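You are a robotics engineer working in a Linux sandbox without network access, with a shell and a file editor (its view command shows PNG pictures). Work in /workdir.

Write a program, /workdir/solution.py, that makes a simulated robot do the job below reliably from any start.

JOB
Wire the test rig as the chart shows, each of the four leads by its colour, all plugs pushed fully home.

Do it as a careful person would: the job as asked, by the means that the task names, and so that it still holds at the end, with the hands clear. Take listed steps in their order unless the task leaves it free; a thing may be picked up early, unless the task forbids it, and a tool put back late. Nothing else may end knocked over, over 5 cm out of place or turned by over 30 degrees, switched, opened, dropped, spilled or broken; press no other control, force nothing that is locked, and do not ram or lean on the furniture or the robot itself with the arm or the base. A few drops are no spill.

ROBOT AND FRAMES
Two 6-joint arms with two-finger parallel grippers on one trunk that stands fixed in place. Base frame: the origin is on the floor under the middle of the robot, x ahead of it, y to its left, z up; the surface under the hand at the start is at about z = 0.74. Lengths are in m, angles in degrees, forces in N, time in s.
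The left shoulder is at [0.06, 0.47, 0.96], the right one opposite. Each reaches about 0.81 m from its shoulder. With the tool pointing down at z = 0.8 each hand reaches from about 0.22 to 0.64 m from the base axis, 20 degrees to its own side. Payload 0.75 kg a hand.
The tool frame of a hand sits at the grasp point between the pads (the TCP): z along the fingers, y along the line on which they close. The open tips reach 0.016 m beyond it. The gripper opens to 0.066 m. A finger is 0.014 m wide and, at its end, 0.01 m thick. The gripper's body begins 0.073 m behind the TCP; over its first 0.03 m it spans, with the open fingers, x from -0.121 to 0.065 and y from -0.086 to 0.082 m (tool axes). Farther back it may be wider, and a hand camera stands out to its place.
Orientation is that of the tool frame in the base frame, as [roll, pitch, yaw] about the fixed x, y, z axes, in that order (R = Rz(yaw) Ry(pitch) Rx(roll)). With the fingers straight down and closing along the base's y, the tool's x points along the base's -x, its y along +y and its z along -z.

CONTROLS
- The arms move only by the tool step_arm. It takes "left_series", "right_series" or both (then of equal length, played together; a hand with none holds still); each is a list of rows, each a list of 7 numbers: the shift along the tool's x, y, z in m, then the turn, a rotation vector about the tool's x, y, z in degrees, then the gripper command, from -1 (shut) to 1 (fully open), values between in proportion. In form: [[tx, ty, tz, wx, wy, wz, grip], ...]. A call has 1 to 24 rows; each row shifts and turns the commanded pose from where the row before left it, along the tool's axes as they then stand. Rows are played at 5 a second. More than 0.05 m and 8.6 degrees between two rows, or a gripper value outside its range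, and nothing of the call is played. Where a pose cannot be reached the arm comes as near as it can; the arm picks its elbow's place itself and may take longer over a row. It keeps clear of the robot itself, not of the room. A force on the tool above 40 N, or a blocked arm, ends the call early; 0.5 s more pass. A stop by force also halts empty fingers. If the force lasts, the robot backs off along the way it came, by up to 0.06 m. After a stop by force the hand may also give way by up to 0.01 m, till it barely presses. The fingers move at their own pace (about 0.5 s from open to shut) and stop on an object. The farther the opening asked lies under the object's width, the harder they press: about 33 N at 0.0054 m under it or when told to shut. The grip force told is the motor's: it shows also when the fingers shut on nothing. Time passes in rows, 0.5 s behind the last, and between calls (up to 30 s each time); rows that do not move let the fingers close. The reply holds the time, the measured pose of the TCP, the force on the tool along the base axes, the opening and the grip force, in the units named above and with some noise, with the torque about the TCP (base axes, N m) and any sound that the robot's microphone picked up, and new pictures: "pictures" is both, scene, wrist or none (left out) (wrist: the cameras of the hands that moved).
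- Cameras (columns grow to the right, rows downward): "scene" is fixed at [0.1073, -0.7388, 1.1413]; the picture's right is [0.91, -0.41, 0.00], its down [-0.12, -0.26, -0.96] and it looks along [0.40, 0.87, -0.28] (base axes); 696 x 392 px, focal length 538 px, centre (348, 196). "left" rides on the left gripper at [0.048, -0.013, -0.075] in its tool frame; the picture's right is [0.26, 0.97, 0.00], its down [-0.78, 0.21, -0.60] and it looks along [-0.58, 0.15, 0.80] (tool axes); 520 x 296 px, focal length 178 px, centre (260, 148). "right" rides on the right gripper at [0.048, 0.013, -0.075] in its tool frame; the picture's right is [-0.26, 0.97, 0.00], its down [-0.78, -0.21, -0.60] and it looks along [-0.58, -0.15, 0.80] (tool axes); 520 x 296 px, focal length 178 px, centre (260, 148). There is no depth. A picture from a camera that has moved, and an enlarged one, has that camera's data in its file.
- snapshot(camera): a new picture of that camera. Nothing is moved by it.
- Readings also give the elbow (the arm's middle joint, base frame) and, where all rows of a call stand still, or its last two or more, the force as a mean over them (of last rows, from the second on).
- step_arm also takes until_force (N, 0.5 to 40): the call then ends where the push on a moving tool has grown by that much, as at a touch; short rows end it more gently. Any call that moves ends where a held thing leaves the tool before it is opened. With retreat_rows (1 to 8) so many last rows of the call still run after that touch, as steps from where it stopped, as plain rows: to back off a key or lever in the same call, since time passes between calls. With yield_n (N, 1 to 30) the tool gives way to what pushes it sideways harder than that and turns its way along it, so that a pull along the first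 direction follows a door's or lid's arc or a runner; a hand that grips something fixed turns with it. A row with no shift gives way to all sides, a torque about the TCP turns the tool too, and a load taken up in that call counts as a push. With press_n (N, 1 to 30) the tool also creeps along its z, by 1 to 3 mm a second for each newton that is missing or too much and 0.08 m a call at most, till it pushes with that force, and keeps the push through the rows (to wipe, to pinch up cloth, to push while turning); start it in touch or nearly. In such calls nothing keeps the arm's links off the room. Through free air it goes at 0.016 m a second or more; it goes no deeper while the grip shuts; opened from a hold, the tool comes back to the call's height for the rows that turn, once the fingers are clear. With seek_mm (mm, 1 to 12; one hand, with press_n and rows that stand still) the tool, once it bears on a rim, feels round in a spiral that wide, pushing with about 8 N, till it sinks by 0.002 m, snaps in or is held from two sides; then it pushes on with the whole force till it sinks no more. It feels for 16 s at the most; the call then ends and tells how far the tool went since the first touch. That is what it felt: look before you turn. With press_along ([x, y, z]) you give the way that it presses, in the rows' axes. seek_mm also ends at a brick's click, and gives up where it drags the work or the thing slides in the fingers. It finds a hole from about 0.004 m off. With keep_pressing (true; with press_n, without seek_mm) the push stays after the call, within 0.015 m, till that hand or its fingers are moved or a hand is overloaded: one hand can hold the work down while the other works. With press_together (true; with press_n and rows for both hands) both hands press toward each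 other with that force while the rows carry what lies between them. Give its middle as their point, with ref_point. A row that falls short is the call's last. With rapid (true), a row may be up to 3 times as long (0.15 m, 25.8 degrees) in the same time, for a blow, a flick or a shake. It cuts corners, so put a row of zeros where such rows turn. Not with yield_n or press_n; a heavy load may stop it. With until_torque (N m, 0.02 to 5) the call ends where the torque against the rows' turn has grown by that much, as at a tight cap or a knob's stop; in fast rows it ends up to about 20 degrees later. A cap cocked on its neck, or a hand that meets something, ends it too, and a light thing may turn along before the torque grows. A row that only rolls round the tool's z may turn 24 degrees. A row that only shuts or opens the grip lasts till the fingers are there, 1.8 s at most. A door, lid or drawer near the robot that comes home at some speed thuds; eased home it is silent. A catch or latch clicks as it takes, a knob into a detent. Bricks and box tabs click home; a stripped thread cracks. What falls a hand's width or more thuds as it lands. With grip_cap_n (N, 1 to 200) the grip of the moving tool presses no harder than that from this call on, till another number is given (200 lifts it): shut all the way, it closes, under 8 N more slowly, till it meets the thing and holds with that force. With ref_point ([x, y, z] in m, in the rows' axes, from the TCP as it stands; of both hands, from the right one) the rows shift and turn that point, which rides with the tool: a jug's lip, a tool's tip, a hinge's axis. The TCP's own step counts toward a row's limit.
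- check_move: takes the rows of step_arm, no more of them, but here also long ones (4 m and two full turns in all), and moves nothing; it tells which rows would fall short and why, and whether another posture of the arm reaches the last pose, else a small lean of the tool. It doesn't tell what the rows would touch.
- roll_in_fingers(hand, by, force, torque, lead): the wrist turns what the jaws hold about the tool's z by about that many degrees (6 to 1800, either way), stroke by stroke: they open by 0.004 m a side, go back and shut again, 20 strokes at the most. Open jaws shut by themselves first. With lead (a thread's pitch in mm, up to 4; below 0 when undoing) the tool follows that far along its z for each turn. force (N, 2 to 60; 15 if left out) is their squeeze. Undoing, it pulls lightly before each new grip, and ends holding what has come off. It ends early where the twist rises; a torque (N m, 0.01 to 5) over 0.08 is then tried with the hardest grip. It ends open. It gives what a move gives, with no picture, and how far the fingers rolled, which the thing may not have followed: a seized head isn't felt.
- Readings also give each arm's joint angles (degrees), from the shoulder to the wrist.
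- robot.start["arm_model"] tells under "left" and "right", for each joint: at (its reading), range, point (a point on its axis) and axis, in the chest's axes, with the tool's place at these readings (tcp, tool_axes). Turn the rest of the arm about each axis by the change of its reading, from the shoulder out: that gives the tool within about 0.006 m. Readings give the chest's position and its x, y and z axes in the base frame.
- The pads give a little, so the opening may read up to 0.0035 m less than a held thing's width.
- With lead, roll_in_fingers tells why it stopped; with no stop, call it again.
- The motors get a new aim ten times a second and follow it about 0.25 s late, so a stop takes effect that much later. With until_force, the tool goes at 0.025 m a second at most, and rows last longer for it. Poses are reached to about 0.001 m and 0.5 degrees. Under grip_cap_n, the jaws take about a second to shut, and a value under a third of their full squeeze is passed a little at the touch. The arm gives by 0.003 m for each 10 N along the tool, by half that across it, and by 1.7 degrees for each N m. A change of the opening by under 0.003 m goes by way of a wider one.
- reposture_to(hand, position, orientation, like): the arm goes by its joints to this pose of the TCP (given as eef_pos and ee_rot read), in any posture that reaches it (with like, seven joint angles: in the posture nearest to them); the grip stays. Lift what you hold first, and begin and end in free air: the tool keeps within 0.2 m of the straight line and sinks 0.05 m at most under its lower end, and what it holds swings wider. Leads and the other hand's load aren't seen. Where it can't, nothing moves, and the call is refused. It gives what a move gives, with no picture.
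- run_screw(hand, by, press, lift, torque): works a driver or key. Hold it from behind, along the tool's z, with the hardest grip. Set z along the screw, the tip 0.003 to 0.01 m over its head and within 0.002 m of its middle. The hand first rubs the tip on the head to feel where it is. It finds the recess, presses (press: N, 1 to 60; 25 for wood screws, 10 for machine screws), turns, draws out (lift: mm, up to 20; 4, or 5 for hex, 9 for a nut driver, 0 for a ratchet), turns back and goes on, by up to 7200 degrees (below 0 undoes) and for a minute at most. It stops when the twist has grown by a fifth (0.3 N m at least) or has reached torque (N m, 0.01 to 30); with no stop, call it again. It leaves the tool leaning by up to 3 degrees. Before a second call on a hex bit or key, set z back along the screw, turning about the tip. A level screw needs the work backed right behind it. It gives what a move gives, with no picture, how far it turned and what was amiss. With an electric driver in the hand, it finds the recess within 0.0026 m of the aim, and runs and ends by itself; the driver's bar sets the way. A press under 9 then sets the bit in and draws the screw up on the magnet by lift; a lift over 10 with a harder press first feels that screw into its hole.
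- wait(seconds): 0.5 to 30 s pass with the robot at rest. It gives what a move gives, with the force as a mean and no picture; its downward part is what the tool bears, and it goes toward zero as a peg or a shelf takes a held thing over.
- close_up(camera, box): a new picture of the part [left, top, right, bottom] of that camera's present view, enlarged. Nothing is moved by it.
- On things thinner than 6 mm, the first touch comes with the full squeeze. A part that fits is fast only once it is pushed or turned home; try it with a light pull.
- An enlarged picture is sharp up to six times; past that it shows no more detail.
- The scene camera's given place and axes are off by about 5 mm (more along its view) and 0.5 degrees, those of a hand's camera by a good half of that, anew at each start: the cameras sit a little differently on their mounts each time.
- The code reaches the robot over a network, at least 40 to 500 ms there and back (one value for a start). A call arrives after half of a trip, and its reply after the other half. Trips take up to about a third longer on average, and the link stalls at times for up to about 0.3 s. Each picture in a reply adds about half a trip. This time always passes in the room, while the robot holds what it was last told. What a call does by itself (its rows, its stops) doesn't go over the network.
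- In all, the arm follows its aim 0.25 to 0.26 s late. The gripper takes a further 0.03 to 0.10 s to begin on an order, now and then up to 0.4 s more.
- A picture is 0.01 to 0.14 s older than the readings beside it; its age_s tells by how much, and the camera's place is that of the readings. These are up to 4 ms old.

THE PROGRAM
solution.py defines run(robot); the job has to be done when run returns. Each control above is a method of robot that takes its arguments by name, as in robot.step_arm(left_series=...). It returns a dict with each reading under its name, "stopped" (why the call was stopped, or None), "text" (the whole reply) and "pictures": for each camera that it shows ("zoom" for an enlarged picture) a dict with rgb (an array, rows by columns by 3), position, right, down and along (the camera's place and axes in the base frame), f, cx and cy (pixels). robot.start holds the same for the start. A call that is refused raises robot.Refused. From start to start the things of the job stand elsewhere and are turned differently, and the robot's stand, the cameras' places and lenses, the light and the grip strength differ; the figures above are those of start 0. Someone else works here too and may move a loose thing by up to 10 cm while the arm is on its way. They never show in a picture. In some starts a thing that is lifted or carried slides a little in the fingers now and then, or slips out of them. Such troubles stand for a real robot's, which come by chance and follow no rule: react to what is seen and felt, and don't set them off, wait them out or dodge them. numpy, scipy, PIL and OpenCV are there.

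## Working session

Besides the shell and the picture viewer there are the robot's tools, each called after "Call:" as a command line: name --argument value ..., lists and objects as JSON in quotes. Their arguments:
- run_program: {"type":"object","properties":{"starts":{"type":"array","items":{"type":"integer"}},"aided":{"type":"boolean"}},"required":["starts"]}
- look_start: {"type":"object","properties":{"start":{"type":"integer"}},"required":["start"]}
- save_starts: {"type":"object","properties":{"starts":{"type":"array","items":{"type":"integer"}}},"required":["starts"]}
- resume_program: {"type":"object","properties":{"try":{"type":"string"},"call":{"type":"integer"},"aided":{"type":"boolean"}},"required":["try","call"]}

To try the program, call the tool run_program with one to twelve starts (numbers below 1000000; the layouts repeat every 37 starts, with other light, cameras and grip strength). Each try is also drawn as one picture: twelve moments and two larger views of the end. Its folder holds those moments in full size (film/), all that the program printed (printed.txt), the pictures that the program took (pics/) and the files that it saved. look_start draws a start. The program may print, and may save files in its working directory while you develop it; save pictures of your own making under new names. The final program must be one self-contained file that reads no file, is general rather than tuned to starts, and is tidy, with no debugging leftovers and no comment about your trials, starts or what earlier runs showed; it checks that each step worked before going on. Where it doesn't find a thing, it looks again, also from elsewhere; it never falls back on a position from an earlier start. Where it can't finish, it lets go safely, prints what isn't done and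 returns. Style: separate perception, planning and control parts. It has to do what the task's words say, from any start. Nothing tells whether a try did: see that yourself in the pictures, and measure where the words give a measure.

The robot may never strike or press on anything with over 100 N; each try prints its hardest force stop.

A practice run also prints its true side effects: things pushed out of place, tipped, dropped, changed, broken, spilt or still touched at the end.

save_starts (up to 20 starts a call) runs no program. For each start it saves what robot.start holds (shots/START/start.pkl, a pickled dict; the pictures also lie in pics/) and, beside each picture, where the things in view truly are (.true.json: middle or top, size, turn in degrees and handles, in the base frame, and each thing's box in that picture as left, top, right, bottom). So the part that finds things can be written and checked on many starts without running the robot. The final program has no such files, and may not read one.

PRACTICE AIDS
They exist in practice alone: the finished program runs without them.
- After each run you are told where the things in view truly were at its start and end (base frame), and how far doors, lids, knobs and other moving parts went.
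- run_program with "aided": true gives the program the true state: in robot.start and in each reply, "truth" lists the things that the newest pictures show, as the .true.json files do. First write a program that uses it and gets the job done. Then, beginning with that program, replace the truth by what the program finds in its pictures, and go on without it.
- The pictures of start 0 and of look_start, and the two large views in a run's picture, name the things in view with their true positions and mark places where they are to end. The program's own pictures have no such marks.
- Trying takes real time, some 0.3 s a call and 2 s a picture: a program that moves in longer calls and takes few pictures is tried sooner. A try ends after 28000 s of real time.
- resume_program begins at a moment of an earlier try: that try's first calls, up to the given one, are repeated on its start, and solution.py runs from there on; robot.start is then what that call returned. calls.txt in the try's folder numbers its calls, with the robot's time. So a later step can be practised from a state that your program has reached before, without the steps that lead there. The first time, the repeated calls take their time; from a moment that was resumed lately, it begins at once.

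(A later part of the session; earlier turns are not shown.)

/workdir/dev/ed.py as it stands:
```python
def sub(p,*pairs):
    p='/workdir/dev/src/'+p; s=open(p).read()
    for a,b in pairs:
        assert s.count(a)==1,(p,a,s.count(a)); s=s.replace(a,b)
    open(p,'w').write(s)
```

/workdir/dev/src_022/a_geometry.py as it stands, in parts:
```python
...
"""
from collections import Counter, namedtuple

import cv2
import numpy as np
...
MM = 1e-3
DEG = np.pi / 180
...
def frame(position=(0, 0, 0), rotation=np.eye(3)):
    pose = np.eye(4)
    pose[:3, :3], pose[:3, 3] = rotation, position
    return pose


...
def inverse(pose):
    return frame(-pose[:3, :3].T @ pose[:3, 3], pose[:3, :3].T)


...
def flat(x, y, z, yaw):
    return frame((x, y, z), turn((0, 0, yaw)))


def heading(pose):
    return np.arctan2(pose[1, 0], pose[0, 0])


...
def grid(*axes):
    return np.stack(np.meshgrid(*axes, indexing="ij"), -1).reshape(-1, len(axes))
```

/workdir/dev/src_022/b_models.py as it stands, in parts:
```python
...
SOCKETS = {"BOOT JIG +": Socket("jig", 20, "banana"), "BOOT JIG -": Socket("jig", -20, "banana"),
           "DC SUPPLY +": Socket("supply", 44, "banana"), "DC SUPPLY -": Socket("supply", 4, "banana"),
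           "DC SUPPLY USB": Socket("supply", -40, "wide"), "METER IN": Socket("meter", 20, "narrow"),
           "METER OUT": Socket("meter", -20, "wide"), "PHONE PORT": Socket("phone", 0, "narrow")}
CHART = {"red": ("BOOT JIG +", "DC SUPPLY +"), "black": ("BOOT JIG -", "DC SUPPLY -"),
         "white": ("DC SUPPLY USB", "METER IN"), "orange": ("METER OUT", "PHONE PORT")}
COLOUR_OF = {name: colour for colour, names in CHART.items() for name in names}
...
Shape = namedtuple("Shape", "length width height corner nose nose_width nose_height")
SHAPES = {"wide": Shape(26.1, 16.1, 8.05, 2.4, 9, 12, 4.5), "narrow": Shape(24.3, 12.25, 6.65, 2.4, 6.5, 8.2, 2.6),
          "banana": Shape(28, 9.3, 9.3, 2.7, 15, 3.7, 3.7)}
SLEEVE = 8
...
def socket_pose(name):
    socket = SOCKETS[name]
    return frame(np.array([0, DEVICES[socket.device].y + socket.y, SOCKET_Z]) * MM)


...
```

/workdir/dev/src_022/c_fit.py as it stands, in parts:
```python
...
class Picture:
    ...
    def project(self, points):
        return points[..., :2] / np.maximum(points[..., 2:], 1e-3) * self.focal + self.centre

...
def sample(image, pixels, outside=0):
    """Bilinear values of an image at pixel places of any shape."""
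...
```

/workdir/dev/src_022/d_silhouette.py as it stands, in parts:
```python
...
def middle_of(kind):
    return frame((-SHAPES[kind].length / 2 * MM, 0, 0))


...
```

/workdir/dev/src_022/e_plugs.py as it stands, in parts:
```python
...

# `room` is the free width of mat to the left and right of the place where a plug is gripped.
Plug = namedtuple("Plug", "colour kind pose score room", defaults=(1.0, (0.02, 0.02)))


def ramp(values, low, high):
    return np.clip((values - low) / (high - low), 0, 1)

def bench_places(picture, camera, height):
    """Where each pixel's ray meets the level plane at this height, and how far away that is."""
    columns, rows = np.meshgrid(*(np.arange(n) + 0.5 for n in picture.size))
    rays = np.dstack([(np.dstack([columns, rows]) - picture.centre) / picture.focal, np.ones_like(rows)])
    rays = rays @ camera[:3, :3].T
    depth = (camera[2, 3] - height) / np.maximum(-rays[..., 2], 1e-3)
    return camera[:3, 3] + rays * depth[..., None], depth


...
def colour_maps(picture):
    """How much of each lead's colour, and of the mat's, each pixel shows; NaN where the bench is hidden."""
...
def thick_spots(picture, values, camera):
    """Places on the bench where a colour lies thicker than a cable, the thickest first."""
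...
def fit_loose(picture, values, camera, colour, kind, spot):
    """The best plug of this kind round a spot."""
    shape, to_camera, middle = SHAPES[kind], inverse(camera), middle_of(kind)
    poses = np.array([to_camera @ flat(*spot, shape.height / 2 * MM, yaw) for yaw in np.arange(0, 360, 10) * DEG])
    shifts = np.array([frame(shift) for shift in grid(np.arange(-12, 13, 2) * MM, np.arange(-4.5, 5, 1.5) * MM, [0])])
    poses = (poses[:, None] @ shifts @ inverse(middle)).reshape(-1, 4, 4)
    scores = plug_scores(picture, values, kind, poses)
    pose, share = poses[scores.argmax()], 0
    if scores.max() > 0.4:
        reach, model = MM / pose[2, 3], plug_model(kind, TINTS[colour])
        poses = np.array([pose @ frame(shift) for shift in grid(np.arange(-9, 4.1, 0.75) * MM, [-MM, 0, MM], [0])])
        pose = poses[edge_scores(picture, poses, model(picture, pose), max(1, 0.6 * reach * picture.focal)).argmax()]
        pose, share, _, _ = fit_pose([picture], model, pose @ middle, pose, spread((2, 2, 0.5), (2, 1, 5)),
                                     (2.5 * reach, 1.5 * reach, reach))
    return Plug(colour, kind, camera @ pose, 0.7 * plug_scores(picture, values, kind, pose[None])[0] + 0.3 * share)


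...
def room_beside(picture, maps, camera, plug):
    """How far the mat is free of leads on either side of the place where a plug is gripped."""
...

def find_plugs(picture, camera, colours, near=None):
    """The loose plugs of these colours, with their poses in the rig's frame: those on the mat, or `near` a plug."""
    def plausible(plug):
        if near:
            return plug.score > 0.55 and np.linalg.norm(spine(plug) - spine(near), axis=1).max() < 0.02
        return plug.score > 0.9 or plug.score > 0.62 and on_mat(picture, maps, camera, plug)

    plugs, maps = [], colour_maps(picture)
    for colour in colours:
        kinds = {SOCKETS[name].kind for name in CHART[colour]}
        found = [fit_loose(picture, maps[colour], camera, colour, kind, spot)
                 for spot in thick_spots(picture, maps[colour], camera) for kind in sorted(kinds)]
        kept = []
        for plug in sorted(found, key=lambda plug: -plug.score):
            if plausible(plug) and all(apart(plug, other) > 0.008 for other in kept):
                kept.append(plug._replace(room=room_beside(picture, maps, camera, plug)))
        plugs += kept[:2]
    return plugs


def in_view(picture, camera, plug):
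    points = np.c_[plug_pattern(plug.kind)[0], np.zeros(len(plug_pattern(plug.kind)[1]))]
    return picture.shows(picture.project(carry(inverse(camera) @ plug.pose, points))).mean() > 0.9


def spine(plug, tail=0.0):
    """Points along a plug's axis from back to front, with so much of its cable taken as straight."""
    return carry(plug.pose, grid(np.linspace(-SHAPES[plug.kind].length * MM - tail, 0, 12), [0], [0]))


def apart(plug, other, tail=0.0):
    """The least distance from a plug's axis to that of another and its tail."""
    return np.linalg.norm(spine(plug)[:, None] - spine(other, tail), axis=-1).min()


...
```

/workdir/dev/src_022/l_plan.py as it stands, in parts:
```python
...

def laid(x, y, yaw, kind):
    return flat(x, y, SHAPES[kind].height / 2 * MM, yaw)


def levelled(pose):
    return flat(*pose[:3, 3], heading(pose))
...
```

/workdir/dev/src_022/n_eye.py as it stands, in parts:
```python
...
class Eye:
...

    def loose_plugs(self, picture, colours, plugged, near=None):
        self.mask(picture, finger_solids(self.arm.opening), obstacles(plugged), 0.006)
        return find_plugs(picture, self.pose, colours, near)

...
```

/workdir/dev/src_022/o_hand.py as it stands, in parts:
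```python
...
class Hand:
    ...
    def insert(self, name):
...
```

View /workdir/view/g.png

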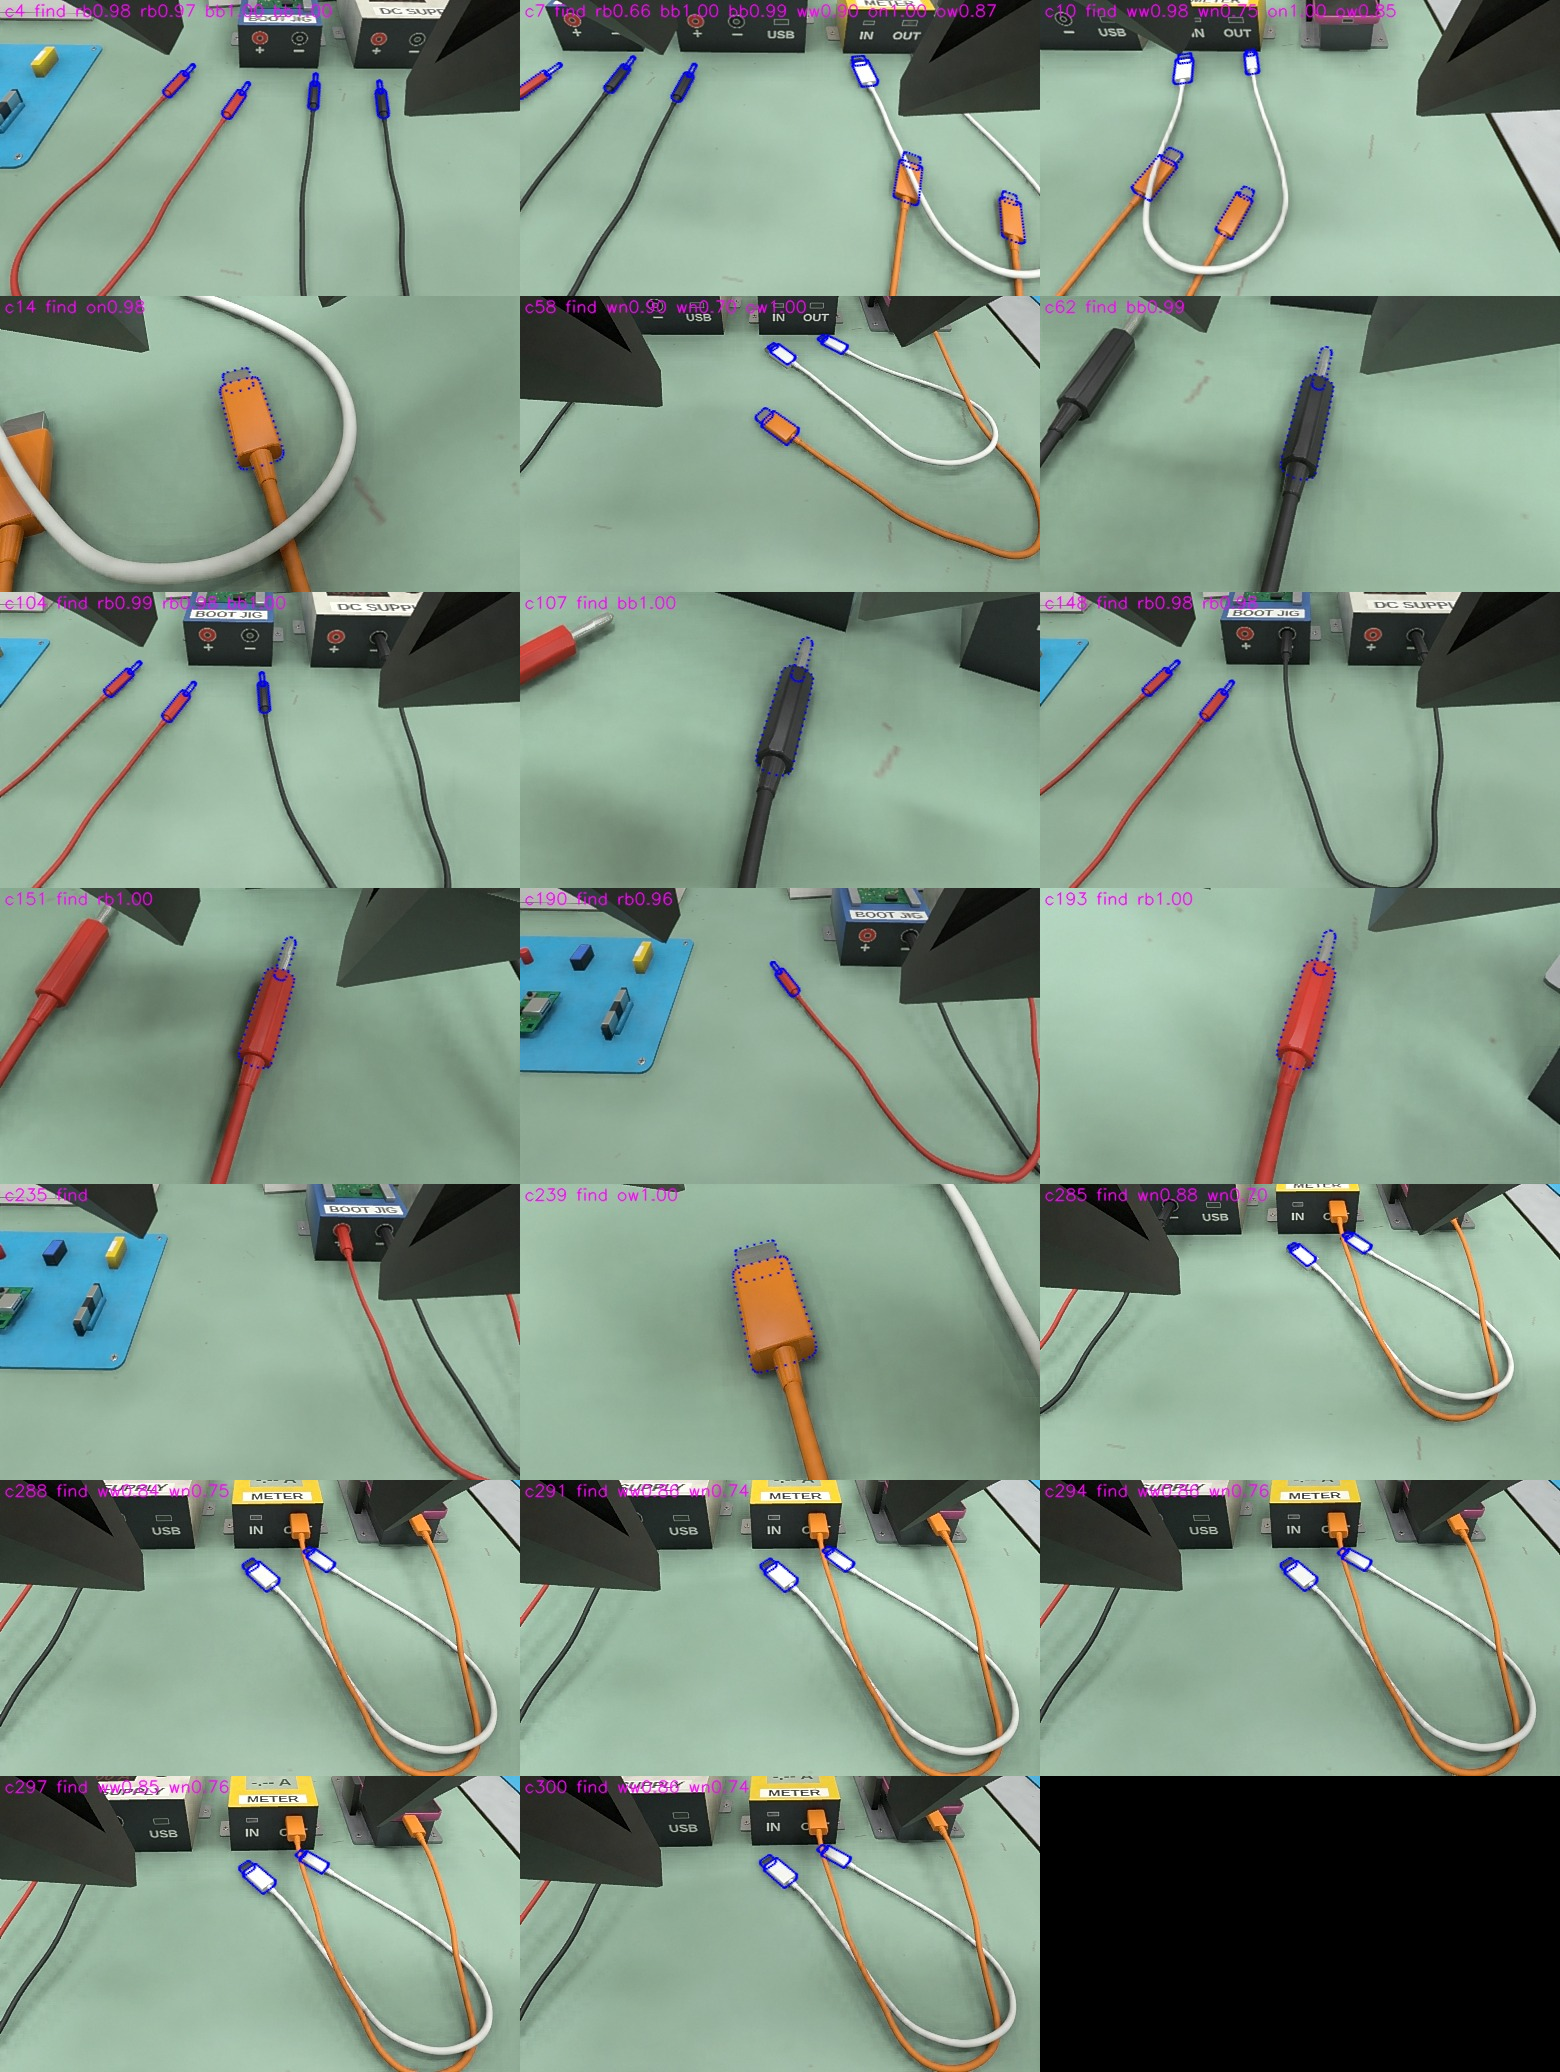

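```bash
cd /workdir; cat dev/t13.py; grep -n 'glide\|push_home' runs/022_start32/trace.txt | grep PHONE | head; ls dev/sets
```

```text
import sys,glob,re,numpy as np
sys.path.insert(0,'/workdir/dev'); import sol_022 as S
for d in sorted(glob.glob(f'/workdir/runs/{sys.argv[1]}*')):
    L=open(d+'/trace.txt').read().split('\n')
    for i,l in enumerate(L):
        if '> glide' in l and l.endswith('0.0025'):
            name=re.search(r'(left|right) (.*) \[',l).group(2); y0=S.socket_pose(name)[1,3]*1e3; j=i+1; seq=[]
            while ' tip(' in L[j]:
                p=[float(x) for x in re.search(r'tip\((.*?) ',L[j]).group(1).split(',')]; F=[float(x) for x in re.search(r'F \[(.*?)\]',L[j]).group(1).split()]
                seq.append((p[0],p[1]-y0,p[2]-40,F[0])); j+=1
            k=j
            while '= push_home' not in L[k]: k+=1
            best=-9; st=0; cut=None
            for n,s in enumerate(seq):
                st=st+1 if s[0]>-1 and s[0]<best+.3 else 0; best=max(best,s[0])
                if st>1 and cut is None: cut=n
            if cut is not None and cut<len(seq)-1 or L[k].endswith('False') and seq[-1][0]<2: print(d[-11:],name[-6:],L[k].split()[-1],' '.join(('|' if n==cut else '')+'(%.1f %.1f %.1f)'%s[:3] for n,s in enumerate(seq) if s[0]>-2.5))
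498:c328 > glide right PHONE PORT [0. 0.] -0.0060
507:c334 > glide right PHONE PORT [0. 0.] 0.0025
523:c349 > push_home right PHONE PORT
018_start0.pkl
018_start2.pkl
022_start17.pkl
022_start2.pkl
022_start9.pkl
```

```bash
cd /workdir; sed -n 495,560p runs/022_start32/trace.txt | cut -c1-250; cat /tmp/dump.log
```

```text
c327    loc 0.92 166 [-0.1  0.2  0.9  0.1  0.3 -0.2]
c328    fit_held 1.00 76
c328 = held_pose -> (-9.8,-0.2,21.9 y-179 p-27.3 r180)
c328 > glide right PHONE PORT [0. 0.] -0.0060
c329    r 1 tip(-16.5,-273.0,47.2 y-0 p1.1 r-0) lead [ -0.3  -6.7 -10.3] F [1.  1.1 0.9] o11.0 q-26/52  
c330    r 1 tip(-11.2,-274.2,47.5 y-0 p-0.0 r-0) lead [ -0.9  -6.2 -11.4] F [0.4 0.3 1.9] o11.0 q-27/51  
c331    r 1 tip(-6.6,-272.0,45.6 y0 p-0.1 r0) lead [ 0.1 -4.8 -8.3] F [-5.1 -6.3  1.7] o11.0 q-27/51  
c332    r 1 tip(-5.1,-273.9,45.0 y-0 p-0.0 r0) lead [-0.4 -4.9 -9.7] F [-3.  -3.5  1.9] o11.0 q-27/51  
c333    r 1 tip(-4.6,-275.0,43.9 y-0 p0.1 r0) lead [-0.9 -3.9 -8.6] F [-3.4 -2.8  0.5] o11.0 q-27/51  
c333    loc 0.97 167 [-0.8  0.9  0.1  0.   0.1  0. ]
c334    fit_held 1.00 76
c334 = held_pose -> (-9.7,-0.3,21.9 y-179 p-27.5 r180)
c334 > glide right PHONE PORT [0. 0.] 0.0025
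c335    r 1 tip(-4.1,-273.6,43.6 y0 p0.1 r-0) lead [-0.1 -5.1 -9.3] F [-2.5 -2.7  1. ] o11.0 q-27/51  
c336    r 1 tip(-2.0,-273.9,43.4 y0 p-0.3 r0) lead [ -1.   -5.7 -10.6] F [-0.8 -0.9  2.6] o11.0 q-27/50  
c337    r 1 tip(-2.3,-273.8,41.4 y-0 p-0.0 r0) lead [ -1.7  -5.9 -10.9] F [-2.3 -1.7  2. ] o11.0 q-27/50  
c338    r 1 tip(-2.5,-275.7,39.4 y0 p0.1 r-0) lead [-0.7 -6.7 -9.1] F [-2.4 -1.5  0.8] o11.0 q-27/50  
c339    r 1 tip(-2.5,-275.7,39.4 y0 p0.1 r-0) lead [-0.1 -5.7 -8.7] F [-2.2 -1.5  0.9] o11.0 q-27/50  
c340    r 1 tip(-1.1,-276.4,39.6 y-0 p0.2 r-0) lead [-0.2 -4.4 -8.2] F [-5.1 -5.5  1.7] o11.0 q-27/51  
c341    r 1 tip(0.1,-276.6,39.5 y-0 p0.2 r-0) lead [-0.3 -3.3 -8.1] F [-6.  -6.3  1.5] o11.0 q-26/51  
c342    r 1 tip(1.4,-275.9,40.2 y-0 p0.1 r-0) lead [-0.5 -2.9 -8.8] F [-8.9 -6.7  3.7] o11.0 q-26/51  
c343    r 1 tip(1.8,-274.6,39.8 y-0 p0.0 r0) lead [ 0.3 -2.3 -8.8] F [-6.9 -5.   4.1] o11.0 q-26/51  
c344    r 1 tip(2.3,-273.4,40.2 y0 p-0.1 r0) lead [ 1.2 -3.8 -9.7] F [-6.6 -4.4  5.7] o11.0 q-26/51  
c345    r 1 tip(2.3,-273.5,40.4 y1 p0.0 r-0) lead [  0.8  -6.2 -10.8] F [-8.2 -6.9  3.5] o11.0 q-26/51  
c346    r 1 tip(2.2,-273.2,39.9 y-0 p0.2 r0) lead [  1.5  -7.9 -11.4] F [-10.5  -8.2   5.1] o11.0 q-26/51  
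c347    r 1 tip(2.2,-273.6,39.8 y0 p0.3 r-0) lead [  1.7  -9.  -11.6] F [-9.5 -6.1  5.3] o11.0 q-26/52  
c348    r 1 tip(2.4,-273.5,40.3 y0 p0.3 r-0) lead [  1.9 -10.2 -12.3] F [-4.   1.7  5.9] o11.0 q-26/52  
c349    r 1 tip(2.9,-273.7,37.8 y0 p-0.1 r-0) lead [  0.5 -13.3 -14.3] F [1.1 7.  7.9] o11.2 q-27/51  
c349 > push_home right PHONE PORT
c350    r 9 tip(7.2,-273.2,30.3 y0 p2.0 r-1) lead [ -4.3 -14.1  -7.8] F [-23.3 -12.    5.8] o11.2 q-24/54  P16
c351    r 9 tip(8.8,-273.5,29.3 y0 p2.8 r-1) lead [ -6.  -13.7  -7.1] F [-24.9  -7.5   5.5] o11.2 q-23/56  P19
c352    r 9 tip(10.9,-274.2,27.5 y0 p3.9 r-2) lead [0. 0. 0.] F [-6.3 -4.2  2.5] o11.2 q-21/58 {'stopped': 'stopped in row 9 (right hand): the force on the tool passed its limit at 40 N (the reading', 'stopped in row 9 (right hand)': 'the force on th
c353    r 9 tip(11.3,-274.1,24.4 y-0 p6.2 r-2) lead [0. 0. 0.] F [-2.5  0.2  5.7] o11.3 q-19/62 {'stopped': 'stopped in row 5 (right hand): the force on the tool passed its limit at 40 N (the reading', 'stopped in row 5 (right hand)': 'the force on t
c354    r 9 tip(11.5,-274.0,22.7 y-1 p8.1 r-3) lead [0. 0. 0.] F [0.7 4.4 6.8] o11.3 q-18/67 {'stopped': 'stopped in row 5 (right hand): the force on the tool passed its limit at 40 N (the reading', 'stopped in row 5 (right hand)': 'the force on the 
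c355    r 9 tip(10.9,-273.6,22.6 y-2 p9.8 r-4) lead [0. 0. 0.] F [1.9 5.  7.4] o11.3 q-17/73 {'stopped': 'stopped in row 4 (right hand): the force on the tool passed its limit at 40 N (the reading', 'stopped in row 4 (right hand)': 'the force on the 
c356    r 3 tip(10.7,-273.9,21.8 y-2 p9.7 r-4) lead [0. 0. 0.] F [5.3 6.  5.5] o11.2 q-17/72 {'stopped': 'stopped in row 2 (right hand): the force on the tool changed by as much as was asked; the ', 'stopped in row 2 (right hand)': 'the force on the 
c356 = push_home -> False
c356 > draw_back right PHONE PORT
c357    r 4 tip(-10.6,-275.3,20.8 y-2 p9.7 r-5) lead [ 0.3  4.7 15.6] F [ 7.9  8.  -2.1] o11.2 q-18/67  
c358    r 4 tip(-16.6,-274.4,49.3 y-0 p0.1 r-0) lead [-0.5  4.3 15. ] F [ 5.6  7.1 -3.9] o11.2 q-27/50  
c359    r 1 tip(-17.4,-273.9,49.4 y-0 p0.0 r-0) lead [ 0.4  3.9 15. ] F [ 6.2  6.2 -2.8] o11.2 q-28/50  
c359    loc 0.91 161 [ 0.1 -0.2 -0.  -0.1  0.1 -0.1]
c360    fit_held 0.27 21
c360    fit_held 0.29 24
c360 = held_pose -> None
c360 !! insert the plug does not show in the fingers
c360 > draw_back right PHONE PORT
c361    r 2 tip(-27.8,-275.4,48.3 y-0 p-0.0 r-0) lead [-0.7  4.  14.8] F [ 5.3  6.6 -3.1] o11.2 q-29/49  
c361 > lay_down right (-70.0,-275.0,3.3 y0 p-0.0 r0)
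c362    r 9 tip(-62.7,-275.7,25.8 y-1 p2.1 r0) lead [ -5.3  -2.3 -14.6] F [ 0.8 -0.1  2.7] o11.2 q-29/46  
c362 > lower right (-89.0,-275.0,20.5 y180 p25.0 r180)
c363    r 1 tip(-63.4,-275.2,22.7 y-1 p2.3 r0) lead [ -6.9  -2.2 -15.8] F [0.4 0.6 3. ] o11.2 q-29/46  
c364    r 1 tip(-63.9,-275.5,19.9 y-1 p2.3 r1) lead [ -7.3  -2.2 -17. ] F [3.7 0.1 4.7] o11.2 q-29/45  
c365    r 1 tip(-63.4,-274.2,18.1 y-1 p2.3 r1) lead [ -5.2   0.5 -15.1] F [-2.5 -5.3  6. ] o11.2 q-29/45  
c366    r 1 tip(-62.5,-273.3,16.4 y-0 p2.2 r0) lead [ -6.   -1.5 -16.9] F [-3.7 -6.2  7.2] o11.2 q-29/45  
c366 > let_go right
c367    r 1 tcp(-87.0,-273.7,35.3 y0 p-25.2 r-0) lead [ 1.5  5.4 13.4] F [ 0.8  2.  -1.8] o11.2 q-29/46  
c368    r 1 tcp(-87.1,-272.5,35.6 y1 p-25.4 r-0) lead [ 1.6  4.2 13.1] F [-0.8 -0.4  0.4] o21.1 q-29/45  
c369    r 7 tcp(-97.4,-273.3,105.3 y1 p-25.4 r-0) lead [ 1.6  5.3 16.2] F [ 0.2  0.2 -2.4] o21.1 q-26/52  
c369 > look_down right -0.0900 -0.2938 0.2000
c370    r 4 tcp(-189.5,-293.5,202.6 y15 p-20.1 r-5) lead [-3.2 -1.4  7.4] F [ 3.1  6.  -0.6] o65.5 q-20/64  
c371    r 1 tcp(-191.0,-294.7,202.0 y15 p-19.5 r-5) lead [-1.4 -0.   8.9] F [ 1.7  2.  -1. ] o65.5 q-20/64  
c371    loc 0.87 103 [ 0.   1.  -0.9  0.9 -0.5 -0.7]
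c371 = look_down -> True
c372 = loose_plugs -> [ow(-63.2,-159.2,3.9 y24 p0.2 r0) s0.99 room20/20, on(-64.5,-266.1,3.4 y12 p-0.1 r0) s0.95 room20/20]
c372 = choose_move -> [ow(-63.2,-159.2,3.9 y24 p0.2 r0) s0.99 room20/20, METER OUT, False]
All eight plugs are home.
18
DC SUPPLY USB: no hand reaches the plug
DC SUPPLY USB: the fingers came down on something
All eight plugs are home.
24
METER IN: the plug is not in the fingers
All eight plugs are home.
22
```

```bash
cd /workdir; cat > dev/t14.py <<'E'
import sys,glob,re,numpy as np
sys.path.insert(0,'/workdir/dev'); import sol_022 as S
rows=[]
for d in sorted(sum((glob.glob(f'/workdir/runs/{a}*') for a in sys.argv[1:]),[])):
    L=open(d+'/trace.txt').read().split('\n')
    for i,l in enumerate(L):
        if '> glide' in l and l.endswith('0.0025'):
            name=re.search(r'(left|right) (.*) \[',l).group(2); y0=S.socket_pose(name)[1,3]*1e3; j=i+1; seq=[]
            aim=[float(x) for x in re.search(r'\[(.*?)\]',l).group(1).split()]
            while ' tip(' in L[j]:
                p=[float(x) for x in re.search(r'tip\((.*?) ',L[j]).group(1).split(',')]; F=[float(x) for x in re.search(r'F \[(.*?)\]',L[j]).group(1).split()]
                seq.append((p[0],p[1]-y0-aim[0],p[2]-40-aim[1]+0.6*(p[0] if p[0]<0 else p[0]/2),*F)); j+=1
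            k=j
            while '= push_home' not in L[k]: k+=1
            s=np.array(seq)
            if not len(s): continue
            m=s[:-1,0]>-1
            w=(0.8*s[:-1,1:3]+np.diff(s[:,1:3],axis=0))[m].sum(0)
            w2=s[:-1,1:3][m].sum(0)
            rows.append((np.linalg.norm(w),d[-11:],name[-6:],L[k].split()[-1],int(m.sum()),w.round(1),w2.round(1),s[-1].round(1)))
rows.sort(key=lambda r:-r[0])
for r in rows[:25]: print(*r[1:])
print('fails'); 
for r in rows[25:]:
    if r[3]=='False': print(*r[1:])
print(len(rows),np.percentile([r[0] for r in rows],[50,75,90]))
E
python dev/t14.py 021 022
```

```text
/022_start2 TER IN True 7 [  5.4 -13.1] [  7.  -16.2] [  1.5   0.6  -1.9 -19.  -12.   -1.1]
/022_start0 E PORT False 9 [ 4.7 -9.2] [ 3.4 -6.5] [  0.8   0.9  -2.  -16.9  -3.1   6. ]
022_start21 E PORT True 11 [7.1 7.2] [9.1 9.3] [  3.1   0.9   0.4 -11.5  -3.    7.7]
/022_start9  JIG - False 4 [ 2.5 -8.2] [ 2.5 -6.7] [  0.7   0.6  -2.  -13.2   4.9   4.2]
022_start19 TER IN True 9 [-6.4  5.3] [-8.6  5.2] [ 3.  -0.7  0.8 -9.6  2.7  8.1]
022_start17 LY USB True 10 [-5.1  6.3] [-5.9  9.1] [ 3.  -0.8 -0.5 -8.8  2.3  8.8]
022_start32 E PORT False 8 [7.5 2.7] [5.7 4.5] [ 2.9  1.3 -1.3  1.1  7.   7.9]
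021_start32 E PORT True 10 [6.6 3.7] [8.2 4.5] [  3.1   0.4   0.1 -14.   -6.8   6.5]
022_start17 TER IN True 12 [6.9 2.8] [8.4 4.9] [  3.3   0.2   0.3 -15.8 -10.5   7.4]
022_start24  JIG + False 4 [ 3.3 -6.7] [ 5.6 -6.4] [  0.2   0.2  -3.1 -13.7   5.7   3.6]
/022_start9 TER IN True 9 [ 2.8 -6.7] [  4.7 -10.3] [ 3.7  0.3 -0.1 -8.2 -2.6  6.1]
022_start32 TER IN True 8 [-4.9  4.9] [-6.7  6.6] [  2.9  -0.2   0.4 -14.3   2.9   8.8]
021_start22 ER OUT True 8 [ 5.3 -4.3] [ 8.2 -4.9] [  3.4  -1.1   0.5 -10.5  -8.1   0. ]
021_start11 TER IN True 8 [3.9 5.4] [6.3 7.3] [ 2.7  0.6  0.5 -4.3  3.4 10.3]
021_start22 TER IN True 11 [-6.5  1.5] [-9.6  0.6] [ 2.8 -0.2  1.5 -8.3  1.6  7.2]
021_start30 ER OUT True 7 [5.9 2.8] [7.  1.2] [ 2.7  0.9  1.1 -4.5  1.1  1.2]
/022_start0 TER IN True 14 [4.  4.5] [3.2 5.7] [ 2.9  0.2  0.3 -7.1 -4.   4.3]
/021_start8 LY USB True 4 [-3.9  4. ] [-3.5  2.4] [ 2.6 -0.9  1.6 -6.7  3.6  5. ]
/021_start8 E PORT True 6 [4.6 3.1] [5.3 2.4] [  2.7   0.5   1.2 -10.7  -1.6   6.7]
021_start30 E PORT True 9 [ 5.4 -1.3] [ 5.9 -3.4] [ 3.4  0.2  0.1 -9.6 -3.9  6.2]
022_start21 LY USB True 6 [0.5 5.5] [2.6 6.6] [  3.8  -0.4   1.6 -13.2   7.8  10. ]
022_start19 E PORT True 9 [5.3 1.4] [6.8 2.4] [  3.3   1.   -0.1 -16.4 -11.4   5.6]
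022_start24 TER IN True 7 [4.5 2.7] [5.4 6.6] [  0.1   1.1   0.4 -14.7 -13.5   7.3]
021_start22 E PORT True 7 [1.9 4.6] [4.3 5.4] [  3.4  -0.1   1.1 -15.4 -10.7   9.2]
/021_start8 TER IN True 9 [ 5.  -0.5] [ 4.6 -0.6] [  2.1   0.7  -0.1 -15.   -6.4   9.8]
fails
022_start24 ER OUT False 3 [ 1.  -3.3] [ 0.1 -2.6] [  0.    0.4  -1.9 -16.9 -12.5   7.9]
/021_start8 PPLY - False 4 [-3.1 -1.1] [-1.6  0. ] [ 3.1 -1.5  0.2 -4.5  1.5  2.8]
021_start30 PPLY + False 4 [-1.5 -2.3] [-0.6 -3.2] [ 5.  -0.5  0.5 -5.8  1.5  2.6]
/021_start8  JIG - False 4 [-0.9  1.1] [ 1.2 -0.2] [ 3.1 -0.9  0.9 -9.2  5.6  4.6]
021_start32 PPLY + False 3 [ 1.2 -0. ] [ 0.4 -2. ] [ 3.9  0.1  0.4 -7.3  3.7  2.3]
021_start30  JIG + False 5 [-0.2 -1.2] [-2.6 -2.3] [ 2.7  0.5  0.1 -9.6  1.9  7.5]
021_start32 PPLY + False 4 [0.4 1. ] [0.8 1.3] [ 4.3  0.   0.5 -7.7  3.4  3.8]
021_start30  JIG + False 4 [ 0.2 -0.8] [0.6 0.9] [ 4.6  0.1  0.2 -8.8  0.5  4.1]
021_start22  JIG + False 3 [0.7 0.4] [0.7 0.1] [ 3.7 -0.4  0.4 -7.3  3.1  4.6]
021_start16 PPLY - False 1 [-0.2  0.3] [0.4 0.5] [ 3.5 -0.1  0.3 -4.9  4.9  1.9]
154 [2.03992742 3.77079723 6.36603427]
```

```bash
cd /workdir; cat dev/ed.py; cat > /tmp/e1.py <<'E'
import sys; sys.path.insert(0,'/workdir/dev')
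from ed import sub
sub('a_geometry.py',('''from collections import Counter, namedtuple
''','''from collections import Counter, namedtuple
from itertools import product
'''))
sub('b_models.py',('''          "banana": Shape(28, 9.3, 9.3, 2.7, 15, 3.7, 3.7)}''','''          "banana": Shape(28, 9.3, 9.3, 2.7, 15, 3.7, 3.7), "cable": Shape(30, 5.4, 4.4, 2.2, 2, 4, 4)}'''))
sub('e_plugs.py',('''# `room` is the free width of mat to the left and right of the place where a plug is gripped.
Plug = namedtuple("Plug", "colour kind pose score room", defaults=(1.0, (0.02, 0.02)))
''','''# `room` is the free width of mat to the left and right of the place where a plug is gripped.
# `cable` lists short pieces of its cable, each described like a plug, and `under` the
# colours of the leads that lie across that cable.
Plug = namedtuple("Plug", "colour kind pose score room cable under", defaults=(1.0, (0.02, 0.02), (), frozenset()))
'''),
('''def find_plugs(picture, camera, colours, near=None):
    """The loose plugs of these colours, with their poses in the rig's frame: those on the mat, or `near` a plug."""
''','''def follow_cable(picture, maps, camera, plug):
    """The pieces of a plug's cable that show, from the plug on, and the colours of the leads across it."""
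    def strength(colour, poses):
        points = grid([0], [-1.3 * MM, 0, 1.3 * MM], [0], [1]) @ (inverse(camera) @ poses).swapaxes(-1, -2)
        return np.nan_to_num(sample(maps[colour], picture.project(points[..., :3]))).mean(-1)

    bends = np.arange(-16, 17, 2) * DEG
    steps = np.array([flat(0, 0, 0, bend) @ frame((-0.005, 0, 0)) for bend in bends])
    arcs = np.array([np.linalg.matrix_power(steps, count) for count in (1, 2, 3, 4)])
    pose = laid(*spine(plug, SLEEVE * MM)[0, :2], heading(plug.pose), "cable")
    pieces, under, across, unseen = [], set(), set(), 0
    while unseen < 5 and len(pieces) < 30:
        pose = pose @ steps[(strength(plug.colour, pose @ arcs).mean(0) - 0.4 * np.abs(bends)).argmax()]
        if strength(plug.colour, pose) > 0.45:
            piece = Plug(plug.colour, "cable", pose @ inverse(middle_of("cable")))
            pieces.append(piece._replace(room=room_beside(picture, maps, camera, piece)))
            under, across, unseen = under | across, set(), 0
        else:
            across, unseen = across | {colour for colour in CHART if strength(colour, pose) > 0.6}, unseen + 1
    return {"cable": pieces, "under": under}


def find_plugs(picture, camera, names, near=None):
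    """Sightings of the plugs for these sockets, on the mat or `near` a plug, the surest first.

    Poses are in the rig's frame. One plug may be listed as both of its lead's kinds.
    """
'''),
('''    plugs, maps = [], colour_maps(picture)
    for colour in colours:
        kinds = {SOCKETS[name].kind for name in CHART[colour]}
        found = [fit_loose(picture, maps[colour], camera, colour, kind, spot)
                 for spot in thick_spots(picture, maps[colour], camera) for kind in sorted(kinds)]
        kept = []
        for plug in sorted(found, key=lambda plug: -plug.score):
            if plausible(plug) and all(apart(plug, other) > 0.008 for other in kept):
                kept.append(plug._replace(room=room_beside(picture, maps, camera, plug)))
        plugs += kept[:2]
    return plugs
''','''    plugs, maps = [], colour_maps(picture)
    found = [fit_loose(picture, maps[colour], camera, colour, kind, spot)
             for colour, kind in sorted({(COLOUR_OF[name], SOCKETS[name].kind) for name in names})
             for spot in thick_spots(picture, maps[colour], camera)]
    for plug in sorted(found, key=lambda plug: -plug.score):
        if plausible(plug) and all(apart(plug, other) > 0.008 for other in plugs if other[:2] == plug[:2]):
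            plugs.append(plug._replace(room=room_beside(picture, maps, camera, plug),
                                       **follow_cable(picture, maps, camera, plug)))
    return plugs


def likeliest(sightings, names):
    """The choice of sightings that best accounts for the plugs of these sockets."""
    plugs = []
    for colour, ends in CHART.items():
        options = [[None] + [plug for plug in sightings if plug[:2] == (colour, SOCKETS[name].kind)]
                   for name in ends if name in names]
        choices = [[plug for plug in choice if plug] for choice in product(*options)]
        plugs += max((choice for choice in choices if len(choice) < 2 or apart(*choice) > 0.008),
                     key=lambda choice: sum(plug.score - 0.55 for plug in choice))
    return plugs
'''),
('''def bench_places(''','''def laid(x, y, yaw, kind):
    return flat(x, y, SHAPES[kind].height / 2 * MM, yaw)


def bench_places('''),
('''to_camera @ flat(*spot, shape.height / 2 * MM, yaw) for''','''to_camera @ laid(*spot, yaw, kind) for'''),
('''    shape, to_camera, middle = SHAPES[kind], inverse(camera), middle_of(kind)
''','''    to_camera, middle = inverse(camera), middle_of(kind)
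'''))
sub('l_plan.py',('''def laid(x, y, yaw, kind):
    return flat(x, y, SHAPES[kind].height / 2 * MM, yaw)


''',''))
sub('n_eye.py',('''    def loose_plugs(self, picture, colours, plugged, near=None):''','''    def loose_plugs(self, picture, names, plugged, near=None):'''),('self.pose, colours, near)','self.pose, names, near)'))
E
python /tmp/e1.py; ls dev/sets; cat dev/build.py; cat dev/grid.py
```

```text
def sub(p,*pairs):
    p='/workdir/dev/src/'+p; s=open(p).read()
    for a,b in pairs:
        assert s.count(a)==1,(p,a,s.count(a)); s=s.replace(a,b)
    open(p,'w').write(s)
018_start0.pkl
018_start2.pkl
022_start17.pkl
022_start2.pkl
022_start9.pkl
import glob
def build():
    s='\n\n'.join(open(f).read() for f in sorted(glob.glob('/workdir/dev/src/[a-z]_*.py')))
    open('/workdir/dev/sol.py','w').write(s)
if __name__=='__main__': build()
import sys,cv2,numpy as np
def grid(ims,cols,out,labels=None):
    h=max(i.shape[0] for i in ims); w=max(i.shape[1] for i in ims)
    o=np.zeros((h*((len(ims)+cols-1)//cols),w*cols,3),np.uint8)
    for k,i in enumerate(ims):
        if i.ndim==2: i=np.dstack([i]*3)
        i=np.ascontiguousarray(i)
        if labels: cv2.putText(i,str(labels[k]),(4,16),0,0.5,(255,0,255),1,cv2.LINE_AA)
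        o[k//cols*h:k//cols*h+i.shape[0],k%cols*w:k%cols*w+i.shape[1]]=i
    cv2.imwrite(out,o)
if __name__=='__main__':
    grid([cv2.imread(f) for f in sys.argv[2:]],int(sys.argv[1]),'/workdir/view/g.png',[f.split('/')[-1] for f in sys.argv[2:]])
```

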